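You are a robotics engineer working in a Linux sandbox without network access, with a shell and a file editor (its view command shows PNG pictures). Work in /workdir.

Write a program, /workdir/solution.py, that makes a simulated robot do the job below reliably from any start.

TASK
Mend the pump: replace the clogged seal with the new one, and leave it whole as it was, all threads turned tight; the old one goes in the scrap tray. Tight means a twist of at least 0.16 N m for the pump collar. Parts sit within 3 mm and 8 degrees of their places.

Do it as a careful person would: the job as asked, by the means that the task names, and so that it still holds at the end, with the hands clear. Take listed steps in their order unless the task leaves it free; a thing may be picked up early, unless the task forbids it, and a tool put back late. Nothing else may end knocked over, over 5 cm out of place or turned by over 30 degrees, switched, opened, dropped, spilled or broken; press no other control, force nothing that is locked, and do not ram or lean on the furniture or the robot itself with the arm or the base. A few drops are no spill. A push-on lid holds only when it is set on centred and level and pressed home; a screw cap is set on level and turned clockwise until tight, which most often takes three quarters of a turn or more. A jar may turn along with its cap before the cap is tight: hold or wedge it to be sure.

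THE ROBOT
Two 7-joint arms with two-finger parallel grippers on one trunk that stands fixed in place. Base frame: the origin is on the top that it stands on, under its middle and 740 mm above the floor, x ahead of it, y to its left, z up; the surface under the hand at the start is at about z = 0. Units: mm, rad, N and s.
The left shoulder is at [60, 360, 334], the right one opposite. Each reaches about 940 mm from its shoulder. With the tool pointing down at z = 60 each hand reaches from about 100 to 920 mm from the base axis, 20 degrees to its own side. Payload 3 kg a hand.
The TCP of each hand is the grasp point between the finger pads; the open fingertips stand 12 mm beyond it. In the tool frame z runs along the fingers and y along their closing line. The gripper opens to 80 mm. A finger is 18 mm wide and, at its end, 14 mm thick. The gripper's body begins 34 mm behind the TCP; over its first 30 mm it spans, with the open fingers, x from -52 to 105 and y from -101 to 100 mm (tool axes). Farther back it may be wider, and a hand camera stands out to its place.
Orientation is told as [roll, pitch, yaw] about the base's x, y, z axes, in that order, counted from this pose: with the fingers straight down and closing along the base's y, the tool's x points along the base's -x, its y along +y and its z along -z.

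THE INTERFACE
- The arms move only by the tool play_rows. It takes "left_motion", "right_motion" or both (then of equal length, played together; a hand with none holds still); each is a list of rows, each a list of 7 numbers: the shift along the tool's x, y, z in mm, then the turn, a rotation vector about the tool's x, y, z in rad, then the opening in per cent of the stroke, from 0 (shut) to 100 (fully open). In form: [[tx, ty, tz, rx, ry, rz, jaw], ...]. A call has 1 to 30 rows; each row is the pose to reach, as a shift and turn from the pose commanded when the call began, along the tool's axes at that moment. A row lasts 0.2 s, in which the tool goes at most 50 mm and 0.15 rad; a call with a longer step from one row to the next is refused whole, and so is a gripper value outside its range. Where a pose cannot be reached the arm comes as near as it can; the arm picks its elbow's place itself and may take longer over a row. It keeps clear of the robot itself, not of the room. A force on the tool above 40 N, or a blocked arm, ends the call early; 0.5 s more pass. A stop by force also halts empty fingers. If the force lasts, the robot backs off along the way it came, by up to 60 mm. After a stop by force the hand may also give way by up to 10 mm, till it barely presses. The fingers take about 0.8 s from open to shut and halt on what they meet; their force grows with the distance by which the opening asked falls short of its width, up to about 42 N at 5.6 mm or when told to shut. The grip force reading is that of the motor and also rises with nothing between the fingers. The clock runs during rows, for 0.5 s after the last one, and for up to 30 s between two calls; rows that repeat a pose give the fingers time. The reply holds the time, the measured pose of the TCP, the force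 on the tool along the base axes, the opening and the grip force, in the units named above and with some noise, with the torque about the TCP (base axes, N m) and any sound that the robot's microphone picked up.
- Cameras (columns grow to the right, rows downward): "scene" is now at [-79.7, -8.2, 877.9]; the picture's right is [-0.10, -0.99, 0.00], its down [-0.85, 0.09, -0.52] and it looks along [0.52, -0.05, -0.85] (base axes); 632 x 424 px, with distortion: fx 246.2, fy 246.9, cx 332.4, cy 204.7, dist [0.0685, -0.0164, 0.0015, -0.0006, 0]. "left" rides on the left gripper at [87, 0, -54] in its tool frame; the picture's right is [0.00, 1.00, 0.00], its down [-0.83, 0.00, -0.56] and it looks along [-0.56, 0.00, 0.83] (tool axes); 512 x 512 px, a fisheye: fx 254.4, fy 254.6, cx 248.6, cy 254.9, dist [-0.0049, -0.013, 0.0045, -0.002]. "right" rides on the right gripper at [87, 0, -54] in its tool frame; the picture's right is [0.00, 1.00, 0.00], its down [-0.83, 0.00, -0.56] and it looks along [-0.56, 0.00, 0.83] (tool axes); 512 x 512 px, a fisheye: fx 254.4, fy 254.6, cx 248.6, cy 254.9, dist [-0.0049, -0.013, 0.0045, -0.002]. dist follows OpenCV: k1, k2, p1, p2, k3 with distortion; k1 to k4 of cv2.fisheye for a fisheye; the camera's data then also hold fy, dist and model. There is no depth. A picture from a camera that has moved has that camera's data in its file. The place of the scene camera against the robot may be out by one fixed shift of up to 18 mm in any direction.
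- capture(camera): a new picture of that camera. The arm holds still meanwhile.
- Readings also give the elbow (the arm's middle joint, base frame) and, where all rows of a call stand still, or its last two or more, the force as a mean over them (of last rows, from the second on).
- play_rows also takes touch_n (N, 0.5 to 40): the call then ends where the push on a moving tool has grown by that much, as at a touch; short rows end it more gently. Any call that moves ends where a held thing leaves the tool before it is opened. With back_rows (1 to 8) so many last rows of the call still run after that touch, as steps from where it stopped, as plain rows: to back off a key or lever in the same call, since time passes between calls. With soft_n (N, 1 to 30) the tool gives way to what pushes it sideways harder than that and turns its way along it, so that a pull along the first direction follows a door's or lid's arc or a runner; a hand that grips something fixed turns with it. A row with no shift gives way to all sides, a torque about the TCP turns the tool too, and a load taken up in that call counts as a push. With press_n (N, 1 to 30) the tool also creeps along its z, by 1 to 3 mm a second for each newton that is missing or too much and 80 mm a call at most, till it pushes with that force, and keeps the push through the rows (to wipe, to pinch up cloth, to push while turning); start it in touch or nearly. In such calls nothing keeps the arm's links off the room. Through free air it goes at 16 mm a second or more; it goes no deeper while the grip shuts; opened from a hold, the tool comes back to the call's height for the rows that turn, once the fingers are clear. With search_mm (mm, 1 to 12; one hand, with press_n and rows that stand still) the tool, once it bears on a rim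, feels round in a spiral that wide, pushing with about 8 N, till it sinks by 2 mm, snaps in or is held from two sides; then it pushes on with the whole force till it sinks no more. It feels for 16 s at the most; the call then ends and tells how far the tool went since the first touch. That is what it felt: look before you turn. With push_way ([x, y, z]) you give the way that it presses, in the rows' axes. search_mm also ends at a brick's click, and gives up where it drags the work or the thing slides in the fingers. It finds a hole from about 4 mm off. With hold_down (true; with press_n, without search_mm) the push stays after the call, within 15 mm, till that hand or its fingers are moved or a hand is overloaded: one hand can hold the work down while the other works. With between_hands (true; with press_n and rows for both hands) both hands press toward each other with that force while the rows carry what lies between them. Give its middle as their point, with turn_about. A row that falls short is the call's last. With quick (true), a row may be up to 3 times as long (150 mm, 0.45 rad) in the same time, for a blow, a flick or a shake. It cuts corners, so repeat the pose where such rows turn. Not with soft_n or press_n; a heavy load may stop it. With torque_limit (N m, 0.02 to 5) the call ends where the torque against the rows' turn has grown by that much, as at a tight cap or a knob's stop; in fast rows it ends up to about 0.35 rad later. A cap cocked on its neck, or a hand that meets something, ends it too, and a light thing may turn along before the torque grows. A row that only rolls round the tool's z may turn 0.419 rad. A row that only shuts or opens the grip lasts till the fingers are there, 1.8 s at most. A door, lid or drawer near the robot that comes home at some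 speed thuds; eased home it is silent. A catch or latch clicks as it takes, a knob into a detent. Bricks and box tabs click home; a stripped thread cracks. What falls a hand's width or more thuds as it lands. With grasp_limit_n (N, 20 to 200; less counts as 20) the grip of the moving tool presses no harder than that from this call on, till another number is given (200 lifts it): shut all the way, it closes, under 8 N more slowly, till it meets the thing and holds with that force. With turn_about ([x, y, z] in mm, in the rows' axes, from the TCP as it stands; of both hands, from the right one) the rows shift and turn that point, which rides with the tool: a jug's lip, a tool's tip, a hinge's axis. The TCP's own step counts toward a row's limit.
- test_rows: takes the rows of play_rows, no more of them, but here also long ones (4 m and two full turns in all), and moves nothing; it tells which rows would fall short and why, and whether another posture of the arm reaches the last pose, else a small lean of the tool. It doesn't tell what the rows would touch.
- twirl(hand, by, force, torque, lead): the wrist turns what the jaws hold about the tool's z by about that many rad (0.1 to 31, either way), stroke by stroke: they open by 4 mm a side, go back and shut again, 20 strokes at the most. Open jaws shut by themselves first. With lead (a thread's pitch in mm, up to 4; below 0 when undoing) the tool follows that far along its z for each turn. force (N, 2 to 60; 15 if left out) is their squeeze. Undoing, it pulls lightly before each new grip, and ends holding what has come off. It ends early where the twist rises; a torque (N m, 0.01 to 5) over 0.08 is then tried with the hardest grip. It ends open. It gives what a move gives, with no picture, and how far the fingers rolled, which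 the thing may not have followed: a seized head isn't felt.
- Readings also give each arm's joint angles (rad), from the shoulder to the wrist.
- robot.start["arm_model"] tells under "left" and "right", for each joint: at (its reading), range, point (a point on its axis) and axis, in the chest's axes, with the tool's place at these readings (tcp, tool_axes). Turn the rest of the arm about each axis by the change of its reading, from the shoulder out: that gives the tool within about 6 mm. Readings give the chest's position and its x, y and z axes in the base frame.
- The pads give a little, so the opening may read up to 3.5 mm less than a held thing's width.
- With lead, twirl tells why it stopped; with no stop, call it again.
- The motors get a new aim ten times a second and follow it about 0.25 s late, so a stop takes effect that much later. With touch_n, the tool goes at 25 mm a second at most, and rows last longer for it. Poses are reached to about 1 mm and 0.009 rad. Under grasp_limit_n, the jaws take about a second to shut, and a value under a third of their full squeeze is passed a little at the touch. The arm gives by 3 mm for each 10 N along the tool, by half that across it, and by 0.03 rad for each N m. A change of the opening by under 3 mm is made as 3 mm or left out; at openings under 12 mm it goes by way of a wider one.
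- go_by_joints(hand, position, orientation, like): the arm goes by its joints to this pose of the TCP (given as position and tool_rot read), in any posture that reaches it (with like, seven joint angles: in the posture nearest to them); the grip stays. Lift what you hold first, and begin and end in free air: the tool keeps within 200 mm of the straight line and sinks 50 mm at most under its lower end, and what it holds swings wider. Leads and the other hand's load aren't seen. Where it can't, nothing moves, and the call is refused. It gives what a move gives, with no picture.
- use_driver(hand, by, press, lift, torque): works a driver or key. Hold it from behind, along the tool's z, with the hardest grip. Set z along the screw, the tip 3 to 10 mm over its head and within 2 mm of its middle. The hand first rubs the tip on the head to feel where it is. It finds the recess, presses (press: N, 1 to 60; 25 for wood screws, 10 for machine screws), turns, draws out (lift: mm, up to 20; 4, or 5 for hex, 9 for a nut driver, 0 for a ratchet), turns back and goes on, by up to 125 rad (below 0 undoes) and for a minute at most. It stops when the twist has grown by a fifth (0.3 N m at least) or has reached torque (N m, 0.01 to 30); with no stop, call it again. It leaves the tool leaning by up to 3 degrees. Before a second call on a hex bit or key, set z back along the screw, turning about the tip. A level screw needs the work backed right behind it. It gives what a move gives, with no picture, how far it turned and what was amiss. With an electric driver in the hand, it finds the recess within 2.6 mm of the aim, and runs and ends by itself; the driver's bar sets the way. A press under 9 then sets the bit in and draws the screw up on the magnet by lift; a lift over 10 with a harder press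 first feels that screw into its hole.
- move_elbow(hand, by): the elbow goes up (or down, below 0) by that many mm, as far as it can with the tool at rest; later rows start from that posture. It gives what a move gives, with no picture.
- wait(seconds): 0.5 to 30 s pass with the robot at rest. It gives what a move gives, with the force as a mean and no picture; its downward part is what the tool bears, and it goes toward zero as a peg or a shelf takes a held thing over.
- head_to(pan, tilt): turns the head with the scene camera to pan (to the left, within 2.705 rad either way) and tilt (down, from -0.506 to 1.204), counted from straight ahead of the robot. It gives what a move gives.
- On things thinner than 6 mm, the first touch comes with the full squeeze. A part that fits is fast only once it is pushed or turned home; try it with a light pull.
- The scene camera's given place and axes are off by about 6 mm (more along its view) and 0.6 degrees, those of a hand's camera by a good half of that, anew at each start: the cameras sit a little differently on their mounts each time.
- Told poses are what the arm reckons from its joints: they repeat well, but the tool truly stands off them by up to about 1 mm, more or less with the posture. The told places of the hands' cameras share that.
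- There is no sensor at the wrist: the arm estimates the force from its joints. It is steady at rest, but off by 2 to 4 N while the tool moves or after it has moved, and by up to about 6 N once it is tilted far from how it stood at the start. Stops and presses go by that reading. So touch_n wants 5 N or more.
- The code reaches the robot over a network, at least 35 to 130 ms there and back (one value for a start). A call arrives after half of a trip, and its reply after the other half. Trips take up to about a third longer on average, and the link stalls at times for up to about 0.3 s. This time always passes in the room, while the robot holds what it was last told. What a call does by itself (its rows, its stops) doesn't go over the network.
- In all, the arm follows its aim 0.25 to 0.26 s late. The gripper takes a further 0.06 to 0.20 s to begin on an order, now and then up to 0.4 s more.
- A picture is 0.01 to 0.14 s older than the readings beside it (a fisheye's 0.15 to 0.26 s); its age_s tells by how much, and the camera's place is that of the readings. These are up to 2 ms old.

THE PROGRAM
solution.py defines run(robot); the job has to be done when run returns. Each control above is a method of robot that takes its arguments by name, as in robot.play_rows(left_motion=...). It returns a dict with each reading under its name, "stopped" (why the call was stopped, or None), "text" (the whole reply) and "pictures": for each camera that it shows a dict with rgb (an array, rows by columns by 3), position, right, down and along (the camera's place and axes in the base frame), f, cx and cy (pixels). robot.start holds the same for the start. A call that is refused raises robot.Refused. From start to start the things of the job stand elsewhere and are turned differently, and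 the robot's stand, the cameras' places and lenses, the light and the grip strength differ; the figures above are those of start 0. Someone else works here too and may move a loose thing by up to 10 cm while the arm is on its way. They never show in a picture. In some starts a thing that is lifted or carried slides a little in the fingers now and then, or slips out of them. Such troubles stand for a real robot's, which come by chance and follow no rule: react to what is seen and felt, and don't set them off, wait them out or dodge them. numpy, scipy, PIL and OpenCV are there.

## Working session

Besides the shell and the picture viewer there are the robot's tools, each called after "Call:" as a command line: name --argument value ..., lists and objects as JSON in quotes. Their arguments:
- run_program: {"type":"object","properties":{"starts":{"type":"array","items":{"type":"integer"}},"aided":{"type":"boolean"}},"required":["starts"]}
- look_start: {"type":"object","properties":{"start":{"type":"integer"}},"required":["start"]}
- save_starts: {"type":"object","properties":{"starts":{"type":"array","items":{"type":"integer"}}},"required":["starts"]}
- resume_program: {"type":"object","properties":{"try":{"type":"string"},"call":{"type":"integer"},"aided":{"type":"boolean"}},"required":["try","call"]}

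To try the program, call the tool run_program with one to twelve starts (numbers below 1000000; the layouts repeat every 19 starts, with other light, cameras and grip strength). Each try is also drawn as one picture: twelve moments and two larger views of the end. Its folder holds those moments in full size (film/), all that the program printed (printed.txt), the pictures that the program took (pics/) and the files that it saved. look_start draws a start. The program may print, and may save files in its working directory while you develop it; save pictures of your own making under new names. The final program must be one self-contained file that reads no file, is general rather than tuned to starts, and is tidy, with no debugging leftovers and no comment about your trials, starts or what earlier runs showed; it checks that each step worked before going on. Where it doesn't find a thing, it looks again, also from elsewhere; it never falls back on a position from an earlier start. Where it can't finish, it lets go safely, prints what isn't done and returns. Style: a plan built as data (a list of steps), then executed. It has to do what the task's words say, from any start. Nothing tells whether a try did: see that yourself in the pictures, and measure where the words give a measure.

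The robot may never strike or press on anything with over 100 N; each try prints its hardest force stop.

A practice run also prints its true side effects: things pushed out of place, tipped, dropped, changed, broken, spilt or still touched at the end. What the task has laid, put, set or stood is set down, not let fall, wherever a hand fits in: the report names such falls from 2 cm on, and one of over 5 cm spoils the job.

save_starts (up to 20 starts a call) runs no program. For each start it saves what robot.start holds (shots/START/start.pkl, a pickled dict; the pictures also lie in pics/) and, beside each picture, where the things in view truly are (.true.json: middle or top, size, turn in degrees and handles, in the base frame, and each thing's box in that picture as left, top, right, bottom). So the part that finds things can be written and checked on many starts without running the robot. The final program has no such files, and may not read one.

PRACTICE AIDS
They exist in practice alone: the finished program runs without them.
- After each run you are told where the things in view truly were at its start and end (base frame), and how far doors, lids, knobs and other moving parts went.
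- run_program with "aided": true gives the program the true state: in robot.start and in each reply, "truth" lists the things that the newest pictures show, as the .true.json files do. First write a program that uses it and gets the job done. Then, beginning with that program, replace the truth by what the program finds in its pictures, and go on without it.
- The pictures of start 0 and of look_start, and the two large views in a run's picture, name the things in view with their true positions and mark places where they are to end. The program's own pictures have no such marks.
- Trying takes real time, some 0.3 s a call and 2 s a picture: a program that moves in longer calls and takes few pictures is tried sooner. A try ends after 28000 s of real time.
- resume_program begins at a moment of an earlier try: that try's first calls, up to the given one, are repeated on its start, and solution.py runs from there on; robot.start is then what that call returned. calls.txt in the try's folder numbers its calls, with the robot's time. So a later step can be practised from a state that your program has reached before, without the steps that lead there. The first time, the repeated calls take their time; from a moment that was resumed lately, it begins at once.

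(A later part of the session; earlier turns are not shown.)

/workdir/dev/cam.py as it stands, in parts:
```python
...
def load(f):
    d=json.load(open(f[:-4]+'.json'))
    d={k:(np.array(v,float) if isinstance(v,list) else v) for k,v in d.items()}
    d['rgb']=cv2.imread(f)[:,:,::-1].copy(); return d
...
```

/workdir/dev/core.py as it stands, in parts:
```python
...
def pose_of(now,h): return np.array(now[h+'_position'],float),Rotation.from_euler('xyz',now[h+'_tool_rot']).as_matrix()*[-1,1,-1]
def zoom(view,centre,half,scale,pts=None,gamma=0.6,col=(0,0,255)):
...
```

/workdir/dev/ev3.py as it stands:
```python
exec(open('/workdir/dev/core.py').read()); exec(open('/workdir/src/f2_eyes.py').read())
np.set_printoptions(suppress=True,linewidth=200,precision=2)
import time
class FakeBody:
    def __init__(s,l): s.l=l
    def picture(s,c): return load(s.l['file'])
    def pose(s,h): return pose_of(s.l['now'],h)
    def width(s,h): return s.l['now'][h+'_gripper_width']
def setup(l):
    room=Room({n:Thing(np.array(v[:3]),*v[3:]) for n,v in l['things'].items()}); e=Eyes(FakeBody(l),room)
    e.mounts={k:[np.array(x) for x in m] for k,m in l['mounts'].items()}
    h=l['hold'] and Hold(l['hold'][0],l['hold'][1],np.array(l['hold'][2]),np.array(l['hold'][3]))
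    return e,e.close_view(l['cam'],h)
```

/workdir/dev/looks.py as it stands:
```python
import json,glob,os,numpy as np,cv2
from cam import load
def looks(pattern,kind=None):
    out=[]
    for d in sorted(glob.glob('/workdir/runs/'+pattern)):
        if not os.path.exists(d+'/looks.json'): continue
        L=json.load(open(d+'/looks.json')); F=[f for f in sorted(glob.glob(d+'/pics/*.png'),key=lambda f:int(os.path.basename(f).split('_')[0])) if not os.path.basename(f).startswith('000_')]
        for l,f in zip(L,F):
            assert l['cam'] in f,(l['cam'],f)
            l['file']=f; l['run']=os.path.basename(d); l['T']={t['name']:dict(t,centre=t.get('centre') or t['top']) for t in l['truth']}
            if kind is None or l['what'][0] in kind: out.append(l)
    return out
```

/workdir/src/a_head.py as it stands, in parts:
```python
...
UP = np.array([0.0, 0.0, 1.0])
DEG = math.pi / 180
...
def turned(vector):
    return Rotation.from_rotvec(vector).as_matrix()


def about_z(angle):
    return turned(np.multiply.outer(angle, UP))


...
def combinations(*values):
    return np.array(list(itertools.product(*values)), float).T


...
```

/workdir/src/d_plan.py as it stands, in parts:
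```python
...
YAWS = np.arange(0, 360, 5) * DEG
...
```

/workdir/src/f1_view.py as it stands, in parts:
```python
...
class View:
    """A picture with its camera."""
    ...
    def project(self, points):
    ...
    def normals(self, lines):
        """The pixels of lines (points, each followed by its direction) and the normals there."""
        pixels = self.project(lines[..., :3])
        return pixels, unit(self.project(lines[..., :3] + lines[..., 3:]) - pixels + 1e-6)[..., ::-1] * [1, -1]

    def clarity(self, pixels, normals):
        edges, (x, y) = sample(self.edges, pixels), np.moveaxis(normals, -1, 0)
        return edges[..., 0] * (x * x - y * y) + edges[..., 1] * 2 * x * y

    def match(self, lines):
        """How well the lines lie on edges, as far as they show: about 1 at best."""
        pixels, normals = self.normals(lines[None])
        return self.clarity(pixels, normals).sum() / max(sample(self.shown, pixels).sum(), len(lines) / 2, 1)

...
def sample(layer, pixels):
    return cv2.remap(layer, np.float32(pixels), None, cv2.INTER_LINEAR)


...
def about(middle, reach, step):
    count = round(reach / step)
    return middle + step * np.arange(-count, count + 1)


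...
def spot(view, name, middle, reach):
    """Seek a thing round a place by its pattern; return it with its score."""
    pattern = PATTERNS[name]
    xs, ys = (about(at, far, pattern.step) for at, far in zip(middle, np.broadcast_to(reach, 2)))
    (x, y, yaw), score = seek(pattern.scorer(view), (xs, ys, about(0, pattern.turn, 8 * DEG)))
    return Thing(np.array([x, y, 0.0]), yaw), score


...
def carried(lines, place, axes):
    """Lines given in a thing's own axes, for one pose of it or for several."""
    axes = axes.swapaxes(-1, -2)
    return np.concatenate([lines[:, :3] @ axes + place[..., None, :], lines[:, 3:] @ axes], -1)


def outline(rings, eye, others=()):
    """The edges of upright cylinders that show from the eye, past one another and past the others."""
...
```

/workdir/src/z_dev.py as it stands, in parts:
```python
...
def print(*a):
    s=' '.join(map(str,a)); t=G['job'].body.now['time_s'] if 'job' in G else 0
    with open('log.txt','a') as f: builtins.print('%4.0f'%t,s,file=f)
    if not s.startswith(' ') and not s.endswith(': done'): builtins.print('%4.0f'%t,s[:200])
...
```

```bash
cd /workdir; export OMP_NUM_THREADS=1; cat dev/core.py | head -60; cat > tmp/c7.py <<'E'
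exec(open('dev/ev3.py').read())
out=[];up=[]
for l in looks('02[5-8]*'):
    t=l['T'].get('pump spring')
    if l['cam']=='scene' or not t or t['centre'][2]>20: continue
    p,R=pose_of(l['now'],l['cam'])
    if np.linalg.norm((p-t['centre'])[:2])>60: continue
    if not t['tilt'] and len(up)>=60: continue
    e,v=setup(l); im=zoom(v,v.project(np.array(t['centre'])),(26,26),5,gamma=0.8)
    (out if t['tilt'] else up).append(im)
    if t['tilt']: print(l['file'][-30:],t,p)
print(len(out))
out=(out[::max(1,len(out)//12)]+[out[0]*0]*12)[:12]+up[::5]
cv2.imwrite('tmp/m2.png',np.vstack([np.hstack(out[i:i+6]) for i in (0,6,12,18)]))
E
python3 tmp/c7.py | cut -c1-330
```

```text
import sys; sys.path.insert(0,'/workdir/dev')
for _f in ('a_head','b_arm','c_room','d_plan','e_body','f1_view'): exec(open('/workdir/src/%s.py'%_f).read())
from looks import looks
from cam import load
import glob,json,pickle
NAMES={'head':'pump head','spring':'pump spring','collar':'pump collar','old seal':'clogged seal','new seal':'new seal'}
def pose_of(now,h): return np.array(now[h+'_position'],float),Rotation.from_euler('xyz',now[h+'_tool_rot']).as_matrix()*[-1,1,-1]
def zoom(view,centre,half,scale,pts=None,gamma=0.6,col=(0,0,255)):
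    u,v=centre; im=cv2.getRectSubPix(view.rgb,(2*half[0],2*half[1]),(float(u),float(v)))
    im=np.clip(255*(im/np.percentile(im,99.5))**gamma,0,255).astype(np.uint8)[:,:,::-1]
    im=cv2.resize(im,None,fx=scale,fy=scale,interpolation=cv2.INTER_CUBIC)
    if pts is not None:
        for p in (pts.reshape(-1,2)-[u,v]+half)*scale-0.5-0*scale:
            if np.abs(p).max()<5000: cv2.circle(im,(int(round(p[0])),int(round(p[1]))),1,col,-1)
    return im
26_start116/pics/308_right.png {'name': 'pump spring', 'centre': [395.0, -326.0, 9.0], 'size': [18.0, 18.0, 22.0], 'yaw': 132.0, 'tilt': 90, 'foot_top_z': [-3.0, 21.0]} [ 415.5 -308.2  119.6]
26_start116/pics/314_right.png {'name': 'pump spring', 'centre': [395.0, -326.0, 9.0], 'size': [18.0, 18.0, 22.0], 'yaw': 132.0, 'tilt': 90, 'foot_top_z': [-3.0, 21.0]} [ 394.7 -326.1   60.7]
26_start116/pics/359_right.png {'name': 'pump spring', 'centre': [195.0, -30.0, 9.0], 'size': [18.0, 18.0, 22.0], 'yaw': -149.0, 'tilt': 90, 'foot_top_z': [-2.0, 19.0]} [195.1 -30.1  61.7]
26_start116/pics/365_right.png {'name': 'pump spring', 'centre': [195.0, -30.0, 9.0], 'size': [18.0, 18.0, 22.0], 'yaw': -149.0, 'tilt': 90, 'foot_top_z': [-2.0, 19.0]} [195.9 -31.8  61. ]
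26_start116/pics/409_right.png {'name': 'pump spring', 'centre': [231.0, -31.0, 9.0], 'size': [18.0, 18.0, 22.0], 'yaw': 175.0, 'tilt': 90, 'foot_top_z': [-2.0, 19.0]} [224.9 -29.7  60.8]
26_start116/pics/415_right.png {'name': 'pump spring', 'centre': [231.0, -31.0, 9.0], 'size': [18.0, 18.0, 22.0], 'yaw': 175.0, 'tilt': 90, 'foot_top_z': [-2.0, 19.0]} [231.1 -31.4  60.7]
26_start116/pics/457_right.png {'name': 'pump spring', 'centre': [257.0, -15.0, 9.0], 'size': [18.0, 18.0, 22.0], 'yaw': 75.0, 'tilt': 90, 'foot_top_z': [-2.0, 19.0]} [255.1 -15.   61.5]
26_start116/pics/463_right.png {'name': 'pump spring', 'centre': [257.0, -15.0, 9.0], 'size': [18.0, 18.0, 22.0], 'yaw': 75.0, 'tilt': 90, 'foot_top_z': [-2.0, 19.0]} [255.8 -13.9  61.5]
26_start116/pics/505_right.png {'name': 'pump spring', 'centre': [240.0, -12.0, 9.0], 'size': [18.0, 18.0, 22.0], 'yaw': -175.0, 'tilt': 90, 'foot_top_z': [-2.0, 19.0]} [239.9 -15.2  60.3]
26_start116/pics/511_right.png {'name': 'pump spring', 'centre': [240.0, -12.0, 9.0], 'size': [18.0, 18.0, 22.0], 'yaw': -175.0, 'tilt': 90, 'foot_top_z': [-2.0, 19.0]} [239.4 -12.1  61.1]
26_start116/pics/521_right.png {'name': 'pump spring', 'centre': [239.0, -12.0, 9.0], 'size': [18.0, 18.0, 22.0], 'yaw': -175.0, 'tilt': 90, 'foot_top_z': [-2.0, 19.0]} [240.8 -13.3  60.7]
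26_start116/pics/531_right.png {'name': 'pump spring', 'centre': [240.0, -12.0, 9.0], 'size': [18.0, 18.0, 22.0], 'yaw': -175.0, 'tilt': 90, 'foot_top_z': [-2.0, 19.0]} [240.7 -12.5  61.1]
26_start116/pics/541_right.png {'name': 'pump spring', 'centre': [239.0, -12.0, 9.0], 'size': [18.0, 18.0, 22.0], 'yaw': -175.0, 'tilt': 90, 'foot_top_z': [-2.0, 19.0]} [240.4 -13.4  60.7]
28_start233/pics/360_right.png {'name': 'pump spring', 'centre': [384.0, -216.0, 9.0], 'size': [18.0, 18.0, 22.0], 'yaw': -154.0, 'tilt': 90, 'foot_top_z': [-1.0, 19.0]} [ 374.9 -195.7  120. ]
28_start233/pics/366_right.png {'name': 'pump spring', 'centre': [384.0, -216.0, 9.0], 'size': [18.0, 18.0, 22.0], 'yaw': -154.0, 'tilt': 90, 'foot_top_z': [-1.0, 19.0]} [ 382.5 -216.    61. ]
28_start233/pics/376_right.png {'name': 'pump spring', 'centre': [382.0, -216.0, 9.0], 'size': [18.0, 18.0, 22.0], 'yaw': -174.0, 'tilt': 90, 'foot_top_z': [-2.0, 19.0]} [ 383.3 -216.1   61. ]
28_start233/pics/386_right.png {'name': 'pump spring', 'centre': [382.0, -216.0, 9.0], 'size': [18.0, 18.0, 22.0], 'yaw': -174.0, 'tilt': 90, 'foot_top_z': [-2.0, 19.0]} [ 382.1 -216.9   61. ]
28_start233/pics/396_right.png {'name': 'pump spring', 'centre': [382.0, -217.0, 9.0], 'size': [18.0, 18.0, 22.0], 'yaw': -174.0, 'tilt': 90, 'foot_top_z': [-2.0, 19.0]} [ 382.3 -216.5   60.9]
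28_start233/pics/406_right.png {'name': 'pump spring', 'centre': [382.0, -217.0, 9.0], 'size': [18.0, 18.0, 22.0], 'yaw': -164.0, 'tilt': 90, 'foot_top_z': [-2.0, 19.0]} [ 381.9 -217.5   61.1]
19
```

View /workdir/tmp/m2.png

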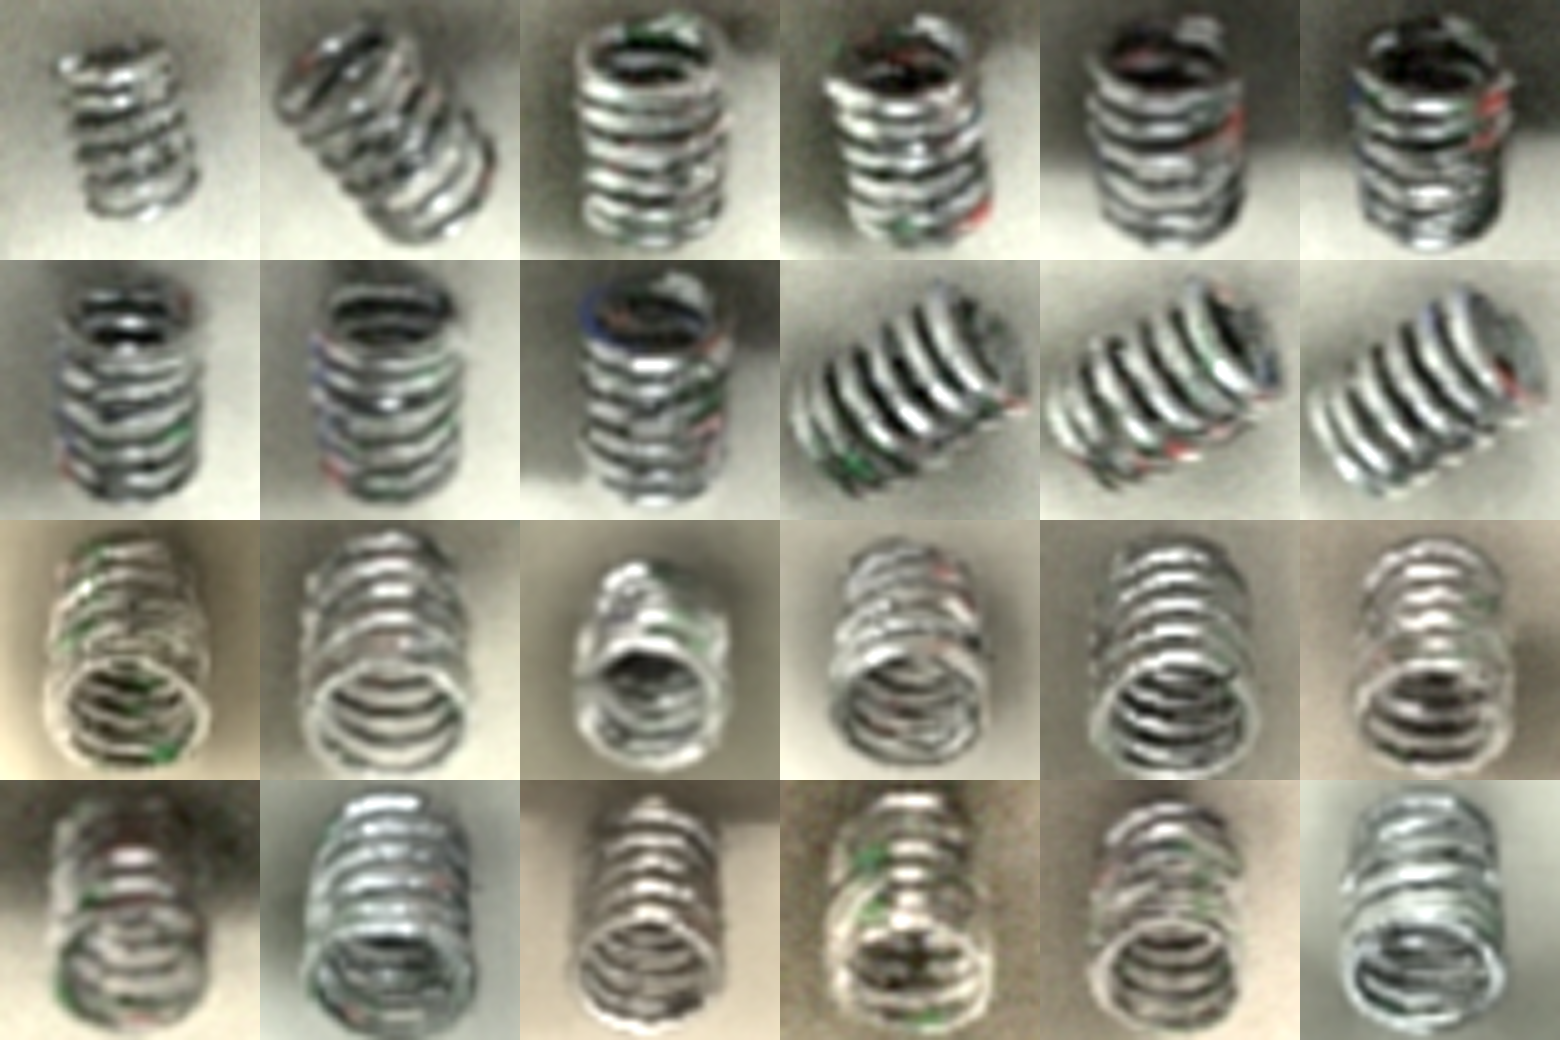

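```bash
cd /workdir; export OMP_NUM_THREADS=1; cat > tmp/c8.py <<'E'
exec(open('dev/ev3.py').read())
COILS=tuple((9,h,h) for h in np.arange(1,22,2.))
def pose(place,yaw,lying):
    axes=about_z(yaw)@turned([0,lying*math.pi/2,0])
    return place+(9*UP-11*axes[:,2])*lying,axes
def coils(view,place,yaw,lying):
    u,axes=pose(place,yaw,lying)
    return view.match(carried(outline(COILS,(view.position-u)@axes,[(8.8,0,22)]),u,axes))
n=0
for l in looks('02[5-8]*'):
    t=l['T'].get('pump spring')
    if l['cam']=='scene' or not t or t['centre'][2]>20: continue
    p,R=pose_of(l['now'],l['cam'])
    d=np.linalg.norm((p-t['centre'])[:2])
    if d>130: continue
    e,v=setup(l); c=np.array(t['centre'])*[1,1,0]
    f,s=spot(v,'spring',c,12)
    if s<0.47: continue
    up=coils(v,f.place,0,0); ly=[coils(v,f.place,y,1) for y in YAWS[:36]]
    yaw=YAWS[np.argmax(ly)]/DEG
    print('LY' if t['tilt'] else 'up',l['file'][-30:-10],'d %3.0f z %3.0f s %.2f up %.3f ly %.3f  diff %.3f'%(d,p[2],s,up,max(ly),up-max(ly)),yaw,(t['yaw']%180, (yaw-t['yaw'])%180) if t['tilt'] else '',(f.place-c)[:2])
E
time python3 tmp/c8.py > tmp/c8.txt; grep LY tmp/c8.txt; grep ^up tmp/c8.txt | sort -k14 -n | head -12; wc -l tmp/c8.txt
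```

```text
LY 26_start116/pics/308 d  27 z 120 s 0.79 up 0.108 ly 0.199  diff -0.091 40.0 (132.0, np.float64(88.0)) [-0.58 -0.3 ]
LY 26_start116/pics/314 d   0 z  61 s 0.63 up 0.012 ly 0.249  diff -0.238 45.0 (132.0, np.float64(93.0)) [-1.35  0.01]
LY 26_start116/pics/359 d   0 z  62 s 0.65 up 0.056 ly 0.190  diff -0.135 115.0 (31.0, np.float64(84.0)) [ 0.7  -2.06]
LY 26_start116/pics/365 d   2 z  61 s 0.63 up 0.039 ly 0.215  diff -0.176 119.99999999999999 (31.0, np.float64(89.0)) [-0.75  0.31]
LY 26_start116/pics/409 d   6 z  61 s 0.66 up 0.104 ly 0.223  diff -0.119 85.0 (175.0, np.float64(90.0)) [ 0.3 -0.9]
LY 26_start116/pics/415 d   0 z  61 s 0.66 up 0.062 ly 0.225  diff -0.163 80.0 (175.0, np.float64(85.0)) [-0.57 -1.31]
LY 26_start116/pics/457 d   2 z  62 s 0.68 up 0.026 ly 0.180  diff -0.154 160.0 (75.0, np.float64(85.0)) [-0.96  0.87]
LY 26_start116/pics/463 d   2 z  62 s 0.70 up 0.046 ly 0.143  diff -0.096 170.0 (75.0, np.float64(95.0)) [-2.3   1.07]
LY 26_start116/pics/505 d   3 z  60 s 0.55 up 0.029 ly 0.213  diff -0.184 95.0 (5.0, np.float64(90.0)) [-0.62 -0.34]
LY 26_start116/pics/511 d   1 z  61 s 0.55 up 0.012 ly 0.186  diff -0.174 90.0 (5.0, np.float64(85.0)) [ 0.48 -1.16]
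LY 26_start116/pics/521 d   2 z  61 s 0.58 up 0.034 ly 0.143  diff -0.109 90.0 (5.0, np.float64(85.0)) [ 1.82 -0.87]
LY 26_start116/pics/531 d   1 z  61 s 0.56 up 0.004 ly 0.206  diff -0.202 90.0 (5.0, np.float64(85.0)) [ 0.88 -1.29]
LY 26_start116/pics/541 d   2 z  61 s 0.58 up 0.033 ly 0.188  diff -0.155 90.0 (5.0, np.float64(85.0)) [ 1.52 -1.17]
LY 28_start233/pics/360 d  22 z 120 s 0.70 up 0.009 ly 0.094  diff -0.085 125.00000000000001 (26.0, np.float64(99.0)) [-1.28  0.15]
LY 28_start233/pics/366 d   2 z  61 s 0.55 up 0.016 ly 0.143  diff -0.127 119.99999999999999 (26.0, np.float64(94.0)) [-0.5  -0.09]
LY 28_start233/pics/376 d   1 z  61 s 0.54 up 0.071 ly 0.138  diff -0.067 100.0 (6.0, np.float64(94.0)) [ 0.09 -0.47]
LY 28_start233/pics/386 d   1 z  61 s 0.54 up 0.054 ly 0.162  diff -0.107 105.0 (6.0, np.float64(99.0)) [ 0.47 -0.24]
LY 28_start233/pics/396 d   1 z  61 s 0.57 up 0.031 ly 0.102  diff -0.071 90.0 (6.0, np.float64(84.0)) [-0.2   0.06]
LY 28_start233/pics/406 d   1 z  61 s 0.59 up 0.066 ly 0.149  diff -0.083 110.0 (16.0, np.float64(94.0)) [-1.72  0.52]
up 26_start202/pics/237 d  95 z  86 s 0.47 up 0.103 ly 0.244  diff -0.141 45.0  [-0.71 -1.24]
up 27_start211/pics/195 d  51 z  66 s 0.67 up 0.208 ly 0.339  diff -0.131 145.0  [-2.91  2.87]
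up 26_start205/pics/241 d  94 z  86 s 0.52 up 0.196 ly 0.303  diff -0.106 150.0  [ 4.92 -2.96]
up 25_start112/pics/310 d  98 z  61 s 0.66 up 0.159 ly 0.260  diff -0.101 5.0  [ 2.02 -1.07]
up 26_start202/pics/163 d  95 z  86 s 0.61 up 0.071 ly 0.163  diff -0.092 50.0  [-0.02 -0.27]
up 27_start211/pics/192 d  57 z  66 s 0.62 up 0.162 ly 0.254  diff -0.092 145.0  [-2.46  2.5 ]
up 26_start207/pics/209 d 125 z  65 s 0.56 up 0.237 ly 0.303  diff -0.065 70.0  [ 0.28 -2.07]
up 28_start234/pics/130 d   1 z  61 s 0.65 up 0.194 ly 0.256  diff -0.062 85.0  [-0.46  1.63]
up 26_start210/pics/231 d  95 z  86 s 0.60 up 0.195 ly 0.255  diff -0.060 165.0  [-0.82 -1.23]
up 26_start207/pics/118 d   1 z  61 s 0.68 up 0.105 ly 0.163  diff -0.058 5.0  [ 2.   -0.02]
up 26_start205/pics/168 d  95 z  86 s 0.55 up 0.175 ly 0.230  diff -0.055 10.0  [2.89 2.24]
up 27_start213/pics/211 d 119 z  86 s 0.57 up 0.280 ly 0.333  diff -0.053 145.0  [ 3.26 -4.44]
147 tmp/c8.txt
real	0m17.016s
user	0m16.490s
sys	0m0.332s
```

```bash
cd /workdir; export OMP_NUM_THREADS=1; cat > tmp/c9.py <<'E'
exec(open('dev/ev3.py').read())
data=[]
for l in looks('02[5-8]*'):
    t=l['T'].get('pump spring')
    if l['cam']=='scene' or not t or t['centre'][2]>20: continue
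    p,R=pose_of(l['now'],l['cam'])
    d=np.linalg.norm((p-t['centre'])[:2])
    if d>130: continue
    e,v=setup(l); c=np.array(t['centre'])*[1,1,0]
    f,s=spot(v,'spring',c,12)
    if s<0.47: continue
    data.append((l['file'],t,d,p,v.picture,v.position,v.axes,v.shown.astype(np.uint8),f.place,s))
pickle.dump(data,open('tmp/springs.pkl','wb'))
E
python3 tmp/c9.py; cat > tmp/c10.py <<'E'
exec(open('dev/ev3.py').read())
data=pickle.load(open('tmp/springs.pkl','rb'))
COILS=tuple((8.3,h,h) for h in np.arange(1,22,2.))
def pose(place,yaw,lying):
    axes=about_z(yaw)@turned([0,lying*math.pi/2,0])
    return place+(9*UP-11*axes[:,2])*lying,axes
def tensor(v,mode):
    if mode==0: return v.edges
    g=cv2.GaussianBlur(v.rgb.mean(-1),(0,0),0.7)
    if mode>=3: g=g-cv2.GaussianBlur(g,(0,0),2.5)
    sq=(cv2.Sobel(g,-1,1,0,ksize=1)+1j*cv2.Sobel(g,-1,0,1,ksize=1))**2
    P=np.abs(sq); noise=np.percentile(P[v.shown>0],50)
    sg=1.0 if mode in(1,3) else 1.8
    B=lambda a:cv2.GaussianBlur(a.astype(np.float32),(0,0),sg)
    return (np.dstack([B(sq.real),B(sq.imag)])/(B(P)+4*noise+1)[...,None]*v.shown[...,None]).astype(np.float32)
def coils(view,place,yaw,lying,shifts):
    u,axes=pose(place,yaw,lying)
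    lines=carried(outline(COILS,(view.position-u)@axes,[(8.1,0,22)]),u,axes)
    px,n=view.normals(lines)
    along=view.project(lines[:,:3]+axes[:,2])-px; tan=view.project(lines[:,:3]+lines[:,3:])-px
    area=np.abs(along[:,0]*tan[:,1]-along[:,1]*tan[:,0])
    sc=view.clarity(view.project(lines[:,:3]+shifts[:,None]),n)@area
    i=np.argmax(sc); return sc[i],shifts[i]
for mode in (0,1,2,3,4):
  for R in (0,3):
    shifts=combinations(about(0,R,1.5),about(0,R,1.5),[0]).T
    res=[]
    for file,t,d,p,pic,pos,ax,shown,place,s in data:
        v=View(pic); v.position,v.axes,v.shown=pos,ax,np.float32(shown)
        v.__dict__['edges']=tensor(v,mode)
        up=coils(v,place,0,0,shifts); ly=[coils(v,place,y,1,shifts) for y in YAWS[:36:2]]
        k=np.argmax([x[0] for x in ly]); r=up[0]/max(ly[k][0],1e-6)
        res.append((bool(t['tilt']),d,r,(k*10-t['yaw'])%180-90,*(place+(ly[k] if t['tilt'] else up)[1]-t['centre'])[:2]))
    res=np.array(res); L=res[res[:,0]==1]; U=res[res[:,0]==0]
    print(mode,R,'lying ratio max',np.sort(L[:,2])[-3:],'upright near min',np.sort(U[U[:,1]<30,2])[:5],'far',np.sort(U[U[:,1]>=30,2])[:5],'yaw',np.abs(L[:,3]).max(),'pos',np.abs(L[:,4:]).max(),np.abs(U[U[:,1]<30,4:]).max())
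E
time python3 tmp/c10.py
```

```text
0 0 lying ratio max [0.26 0.3  0.31] upright near min [0.56 0.59 0.65 0.65 0.7 ] far [0.37 0.44 0.46 0.62 0.64] yaw 15.0 pos 2.2996961937798233 2.2499674008763115
0 3 lying ratio max [0.29 0.29 0.32] upright near min [0.58 0.58 0.61 0.63 0.67] far [0.5  0.58 0.59 0.63 0.63] yaw 24.0 pos 3.5597594696248933 4.248449031404675
1 0 lying ratio max [0.31 0.31 0.36] upright near min [0.57 0.75 0.75 0.77 0.82] far [0.53 0.61 0.61 0.66 0.67] yaw 9.0 pos 2.2996961937798233 2.2499674008763115
1 3 lying ratio max [0.34 0.37 0.41] upright near min [0.59 0.63 0.7  0.71 0.74] far [0.55 0.6  0.66 0.7  0.7 ] yaw 8.0 pos 3.5597594696248933 5.0041462961176535
2 0 lying ratio max [0.3  0.32 0.34] upright near min [0.58 0.72 0.82 0.84 0.85] far [0.6  0.61 0.65 0.66 0.68] yaw 9.0 pos 2.2996961937798233 2.2499674008763115
2 3 lying ratio max [0.33 0.39 0.4 ] upright near min [0.59 0.63 0.7  0.72 0.74] far [0.52 0.6  0.6  0.6  0.64] yaw 9.0 pos 3.5597594696248933 5.0041462961176535
3 0 lying ratio max [0.29 0.35 0.37] upright near min [0.57 0.83 0.86 0.98 0.98] far [0.59 0.61 0.66 0.67 0.73] yaw 9.0 pos 2.2996961937798233 2.2499674008763115
3 3 lying ratio max [0.35 0.36 0.38] upright near min [0.7  0.77 0.81 0.82 0.82] far [0.58 0.59 0.59 0.61 0.63] yaw 14.0 pos 3.5597594696248933 5.0041462961176535
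4 0 lying ratio max [0.31 0.32 0.35] upright near min [0.71 0.87 0.9  0.96 0.99] far [0.58 0.63 0.68 0.68 0.68] yaw 9.0 pos 2.2996961937798233 2.2499674008763115
4 3 lying ratio max [0.35 0.36 0.38] upright near min [0.71 0.74 0.79 0.83 0.83] far [0.53 0.55 0.58 0.58 0.61] yaw 14.0 pos 3.341374860849525 5.0041462961176535
real	1m8.677s
user	1m4.187s
sys	0m4.415s
```

```bash
cd /workdir; export OMP_NUM_THREADS=1; cat > tmp/c11.py <<'E'
exec(open('dev/ev3.py').read())
data=pickle.load(open('tmp/springs.pkl','rb'))
def pose(place,yaw,lying):
    axes=about_z(yaw)@turned([0,lying*math.pi/2,0])
    return place+(9*UP-11*axes[:,2])*lying,axes
def coils(view,place,yaw,lying,shifts,pitch,R=8.3,hand=1,wide=70):
    u,axes=pose(place,yaw,lying); eye=(view.position-u)@axes
    ang,h=combinations(math.atan2(eye[1],eye[0])+np.linspace(-wide,wide,11)*DEG,np.arange(0.5,22,0.8))
    pts=u+np.column_stack([R*np.cos(ang),R*np.sin(ang),h])@axes.T
    g=sample(view.band,view.project(pts+shifts[:,None]))
    sc=np.abs(g@np.exp(1j*(h*math.tau/pitch-hand*ang)))/len(h)
    i=np.argmax(sc); return sc[i],shifts[i]
V=[]
for file,t,d,p,pic,pos,ax,shown,place,s in data:
    v=View(pic); v.position,v.axes,v.shown=pos,ax,np.float32(shown)
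    g=v.rgb.mean(-1); g=cv2.GaussianBlur(g,(0,0),0.6)-cv2.GaussianBlur(g,(0,0),2.5)
    v.band=g/np.sqrt(cv2.GaussianBlur(g*g,(0,0),3)+1)*v.shown; V.append(v)
if __name__=='__main__':
  shifts=combinations(about(0,2,1),about(0,2,1),[0]).T
  for hand in (1,0,-1):
    for pitch in (3.2,3.4,3.6,3.8,4.0,4.2,4.4,4.6):
        r=[[],[]]
        for v,(file,t,d,p,pic,pos,ax,shown,place,s) in zip(V,data):
            if d<30: r[bool(t['tilt'])].append(coils(v,np.array(t['centre'])*[1,1,0],(t['yaw']+90)*DEG,bool(t['tilt']),shifts,pitch,hand=hand)[0])
        print(hand,pitch,np.percentile(r[0],[0,10,50]),np.percentile(r[1],[0,10,50]))
E
time python3 tmp/c11.py
```

```text
1 3.2 [0.03 0.04 0.05] [0.06 0.06 0.1 ]
1 3.4 [0.02 0.03 0.05] [0.07 0.08 0.11]
1 3.6 [0.04 0.05 0.07] [0.06 0.06 0.12]
1 3.8 [0.03 0.07 0.11] [0.09 0.11 0.16]
1 4.0 [0.02 0.09 0.14] [0.11 0.17 0.27]
1 4.2 [0.03 0.11 0.18] [0.14 0.21 0.31]
1 4.4 [0.05 0.12 0.2 ] [0.18 0.25 0.33]
1 4.6 [0.04 0.13 0.2 ] [0.21 0.25 0.31]
0 3.2 [0.03 0.04 0.05] [0.05 0.08 0.09]
0 3.4 [0.02 0.04 0.05] [0.06 0.09 0.1 ]
0 3.6 [0.04 0.05 0.07] [0.06 0.06 0.1 ]
0 3.8 [0.03 0.07 0.11] [0.09 0.1  0.15]
0 4.0 [0.03 0.09 0.15] [0.11 0.14 0.26]
0 4.2 [0.04 0.11 0.19] [0.14 0.16 0.31]
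0 4.4 [0.05 0.13 0.21] [0.19 0.22 0.3 ]
0 4.6 [0.05 0.13 0.2 ] [0.21 0.22 0.28]
-1 3.2 [0.03 0.04 0.05] [0.05 0.07 0.09]
-1 3.4 [0.02 0.04 0.05] [0.06 0.07 0.09]
-1 3.6 [0.03 0.05 0.07] [0.05 0.07 0.1 ]
-1 3.8 [0.03 0.06 0.11] [0.09 0.09 0.14]
-1 4.0 [0.02 0.08 0.14] [0.13 0.18 0.23]
-1 4.2 [0.04 0.09 0.18] [0.12 0.21 0.27]
-1 4.4 [0.04 0.12 0.2 ] [0.12 0.2  0.27]
-1 4.6 [0.03 0.14 0.2 ] [0.15 0.18 0.24]
real	0m3.236s
user	0m2.497s
sys	0m0.733s
```

```bash
cd /workdir; export OMP_NUM_THREADS=1; cat > tmp/c12.py <<'E'
__name__='x'
exec(open('tmp/c11.py').read())
shifts=combinations(about(0,2,1),about(0,2,1),[0]).T
for wide in (60,80):
    res=[]
    for v,(file,t,d,p,pic,pos,ax,shown,place,s) in zip(V,data):
        ly=[coils(v,place,y,1,shifts,4.4,wide=wide) for y in YAWS[:36]]; k=np.argmax([x[0] for x in ly]); up=coils(v,place,0,0,shifts,4.4,wide=wide)[0]
        res.append((bool(t['tilt']),d,ly[k][0],up,(k*5-t['yaw'])%180-90))
    res=np.array(res); L=res[res[:,0]==1]; U=res[res[:,0]==0]
    print(np.sort(L[:,2]),np.sort(L[:,2]-L[:,3]),L[:,4]); print(np.sort(U[:,2])[-10:],np.sort(U[:,2]-U[:,3])[-10:])
COILS=tuple((8.3,h,h) for h in np.arange(1,22,2.))
def tensor(v,sg):
    g=cv2.GaussianBlur(v.rgb.mean(-1),(0,0),0.7); g=g-cv2.GaussianBlur(g,(0,0),2.5)
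    sq=(cv2.Sobel(g,-1,1,0,ksize=1)+1j*cv2.Sobel(g,-1,0,1,ksize=1))**2
    P=np.abs(sq); noise=np.percentile(P[v.shown>0],50)
    B=lambda a:cv2.GaussianBlur(a.astype(np.float32),(0,0),sg)
    return (np.dstack([B(sq.real),B(sq.imag)])/(B(P)+4*noise+1)[...,None]*v.shown[...,None]).astype(np.float32)
def orient(view,place,yaw,lying):
    u,axes=pose(place,yaw,lying)
    lines=carried(outline(COILS,(view.position-u)@axes,[(8.1,0,22)]),u,axes)
    px,n=view.normals(lines)
    along=view.project(lines[:,:3]+axes[:,2])-px; tan=view.project(lines[:,:3]+lines[:,3:])-px
    area=np.abs(along[:,0]*tan[:,1]-along[:,1]*tan[:,0])
    a=view.clarity(px[None],n)[0]
    return [a@area,a@area/area.sum(),a**3@area,np.maximum(a,0)**5@area,a.mean(),a@area**.5,a@area**.5/(area**.5).sum()]
for sg in (1,1.8):
    res=[]
    for v,(file,t,d,p,pic,pos,ax,shown,place,s) in zip(V,data):
        v.__dict__['edges']=tensor(v,sg)
        up=np.array(orient(v,place,0,0)); ly=np.array([orient(v,place,y,1) for y in YAWS[:36:2]])
        res.append((bool(t['tilt']),d,*(up/ly.max(0))))
    res=np.array(res); L=res[res[:,0]==1]; U=res[res[:,0]==0]
    for k in range(2,res.shape[1]): print(sg,k,np.sort(L[:,k])[-3:],np.sort(U[U[:,1]<30,k])[:5],np.sort(U[U[:,1]>=30,k])[:5])
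E
time python3 tmp/c12.py
```

```text
[0.26 0.28 0.28 0.29 0.3  0.31 0.32 0.33 0.35 0.35 0.39 0.39 0.39 0.39 0.41 0.41 0.42 0.44 0.45] [0.19 0.19 0.22 0.23 0.24 0.24 0.24 0.25 0.28 0.29 0.29 0.33 0.33 0.35 0.36 0.36 0.36 0.4  0.42] [-2.  3.  4. -1.  5.  5.  0.  0.  5.  0.  5.  5.  5. -1. -1.  4.  4.  9. -1.]
[0.22 0.22 0.23 0.23 0.23 0.24 0.24 0.25 0.26 0.27] [0.07 0.07 0.07 0.08 0.08 0.08 0.08 0.09 0.12 0.15]
[0.22 0.23 0.23 0.24 0.26 0.27 0.28 0.29 0.29 0.3  0.3  0.3  0.32 0.33 0.34 0.34 0.34 0.36 0.4 ] [0.13 0.16 0.17 0.19 0.19 0.21 0.22 0.22 0.22 0.22 0.23 0.25 0.28 0.28 0.29 0.3  0.3  0.32 0.37] [ 3.  3. -1.  4.  0.  5.  0.  0.  5.  0.  5.  0.  0. -6. -1.  4.  4.  9. -6.]
[0.19 0.19 0.19 0.2  0.21 0.21 0.21 0.21 0.22 0.22] [0.08 0.08 0.08 0.08 0.09 0.09 0.09 0.1  0.11 0.17]
1 2 [0.29 0.35 0.37] [0.57 0.83 0.86 0.98 0.98] [0.59 0.61 0.66 0.67 0.73]
1 3 [0.35 0.44 0.45] [1.09 1.11 1.14 1.29 1.31] [0.64 0.83 0.87 0.95 1.  ]
1 4 [0.35 0.37 0.39] [0.53 0.63 0.68 0.75 0.84] [0.52 0.53 0.54 0.55 0.56]
1 5 [0.48 0.49 0.5 ] [0.32 0.51 0.61 0.62 0.63] [0.34 0.39 0.42 0.43 0.44]
1 6 [0.41 0.41 0.71] [1.11 1.16 1.25 1.27 1.36] [0.73 0.86 1.05 1.06 1.08]
1 7 [0.27 0.36 0.38] [0.94 1.04 1.09 1.14 1.19] [0.73 0.84 0.95 1.08 1.09]
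1 8 [0.3  0.41 0.43] [1.11 1.14 1.21 1.32 1.35] [0.67 0.84 0.99 0.99 1.04]
1.8 2 [0.31 0.32 0.35] [0.71 0.87 0.9  0.96 0.99] [0.58 0.63 0.68 0.68 0.68]
1.8 3 [0.37 0.39 0.43] [1.1  1.11 1.16 1.25 1.31] [0.62 0.78 0.94 0.97 0.98]
1.8 4 [0.32 0.4  0.41] [0.46 0.64 0.72 0.73 0.78] [0.39 0.42 0.46 0.48 0.49]
1.8 5 [0.5  0.52 0.53] [0.25 0.47 0.48 0.56 0.57] [0.24 0.28 0.33 0.34 0.35]
1.8 6 [0.33 0.34 0.63] [1.16 1.19 1.24 1.24 1.37] [0.71 0.83 1.01 1.03 1.16]
1.8 7 [0.28 0.3  0.35] [1.06 1.08 1.11 1.12 1.2 ] [0.71 0.89 0.93 0.94 1.06]
1.8 8 [0.31 0.33 0.39] [1.15 1.18 1.18 1.27 1.35] [0.65 0.79 0.97 1.   1.1 ]
real	0m17.652s
user	0m16.574s
sys	0m1.072s
```

```bash
cd /workdir; export OMP_NUM_THREADS=1; cat > tmp/c13.py <<'E'
__name__='x'
exec(open('tmp/c11.py').read())
def orient(view,place,yaw,lying,R,step):
    COILS=tuple((R,h,h) for h in np.arange(1,22,step))
    u,axes=pose(place,yaw,lying)
    lines=carried(outline(COILS,(view.position-u)@axes,[(R-.2,0,22)]),u,axes)
    px,n=view.normals(lines)
    along=view.project(lines[:,:3]+axes[:,2])-px
    w=np.abs((along*n).sum(1))
    a=view.clarity(px[None],n)[0]
    return [a@w,a@w**.5,a.sum(),a@w/w.sum(),a.mean()]
for R,step in ((8.3,2),(8.3,1),(7.5,1),(9,1)):
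    res=[];yaws=[]
    for v,(file,t,d,p,pic,pos,ax,shown,place,s) in zip(V,data):
        up=np.array(orient(v,place,0,0,R,step)); ly=np.array([orient(v,place,y,1,R,step) for y in YAWS[:36]])
        res.append((bool(t['tilt']),d,*(up/ly.max(0))))
        if t['tilt']: yaws.append((ly.argmax(0)*5-t['yaw'])%180-90)
    res=np.array(res); L=res[res[:,0]==1]; U=res[res[:,0]==0]
    for k in range(2,res.shape[1]): print(R,step,k,np.sort(L[:,k])[-3:],np.sort(U[U[:,1]<30,k])[:5],np.sort(U[U[:,1]>=30,k])[:5],np.abs(yaws).max(0)[k-2])
E
time python3 tmp/c13.py
```

```text
8.3 2 2 [0.21 0.27 0.29] [0.31 0.52 0.57 0.59 0.61] [0.29 0.3  0.41 0.41 0.5 ] 10.0
8.3 2 3 [0.27 0.31 0.31] [0.66 0.69 0.73 0.75 0.76] [0.72 0.74 0.75 0.79 0.79] 10.0
8.3 2 4 [0.41 0.44 0.52] [0.78 0.78 0.8  0.84 0.86] [0.67 0.7  0.7  0.72 0.76] 9.0
8.3 2 5 [0.35 0.37 0.53] [0.76 0.78 0.79 0.79 0.9 ] [0.58 0.59 0.65 0.67 0.67] 10.0
8.3 2 6 [0.41 0.44 0.53] [0.78 0.78 0.83 0.84 0.85] [0.67 0.68 0.71 0.71 0.76] 9.0
8.3 1 2 [0.26 0.27 0.3 ] [0.3  0.52 0.57 0.66 0.74] [0.22 0.39 0.39 0.43 0.49] 10.0
8.3 1 3 [0.31 0.32 0.33] [0.64 0.74 0.76 0.76 0.78] [0.64 0.64 0.7  0.73 0.73] 10.0
8.3 1 4 [0.48 0.56 0.61] [0.79 0.84 0.88 0.89 0.98] [0.64 0.64 0.68 0.7  0.72] 9.0
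8.3 1 5 [0.36 0.39 0.64] [0.86 0.86 0.92 0.94 0.95] [0.48 0.56 0.59 0.66 0.7 ] 10.0
8.3 1 6 [0.48 0.56 0.64] [0.79 0.88 0.89 0.89 0.97] [0.64 0.64 0.68 0.68 0.7 ] 9.0
7.5 1 2 [0.2  0.21 0.32] [0.21 0.43 0.53 0.59 0.62] [0.13 0.26 0.35 0.37 0.37] 10.0
7.5 1 3 [0.25 0.26 0.34] [0.44 0.56 0.66 0.68 0.74] [0.23 0.47 0.59 0.63 0.64] 10.0
7.5 1 4 [0.4  0.49 0.51] [0.5  0.65 0.7  0.71 0.74] [0.58 0.6  0.73 0.74 0.75] 10.0
7.5 1 5 [0.26 0.4  0.53] [0.75 0.78 0.79 0.91 0.94] [0.45 0.54 0.55 0.59 0.64] 10.0
7.5 1 6 [0.4  0.49 0.5 ] [0.5  0.7  0.71 0.73 0.75] [0.58 0.6  0.73 0.74 0.75] 10.0
9 1 2 [0.26 0.27 0.3 ] [0.34 0.62 0.66 0.67 0.68] [0.26 0.37 0.39 0.44 0.46] 10.0
9 1 3 [0.3  0.31 0.34] [0.69 0.71 0.71 0.76 0.77] [0.36 0.38 0.61 0.61 0.69] 11.0
9 1 4 [0.5  0.52 0.61] [0.66 0.72 0.85 0.87 0.87] [0.39 0.39 0.6  0.6  0.61] 11.0
9 1 5 [0.38 0.4  0.6 ] [0.77 0.78 0.81 0.87 0.9 ] [0.28 0.31 0.5  0.57 0.58] 15.0
9 1 6 [0.49 0.51 0.63] [0.66 0.76 0.85 0.87 0.87] [0.39 0.41 0.62 0.63 0.63] 11.0
real	1m0.651s
user	0m59.559s
sys	0m1.062s
```

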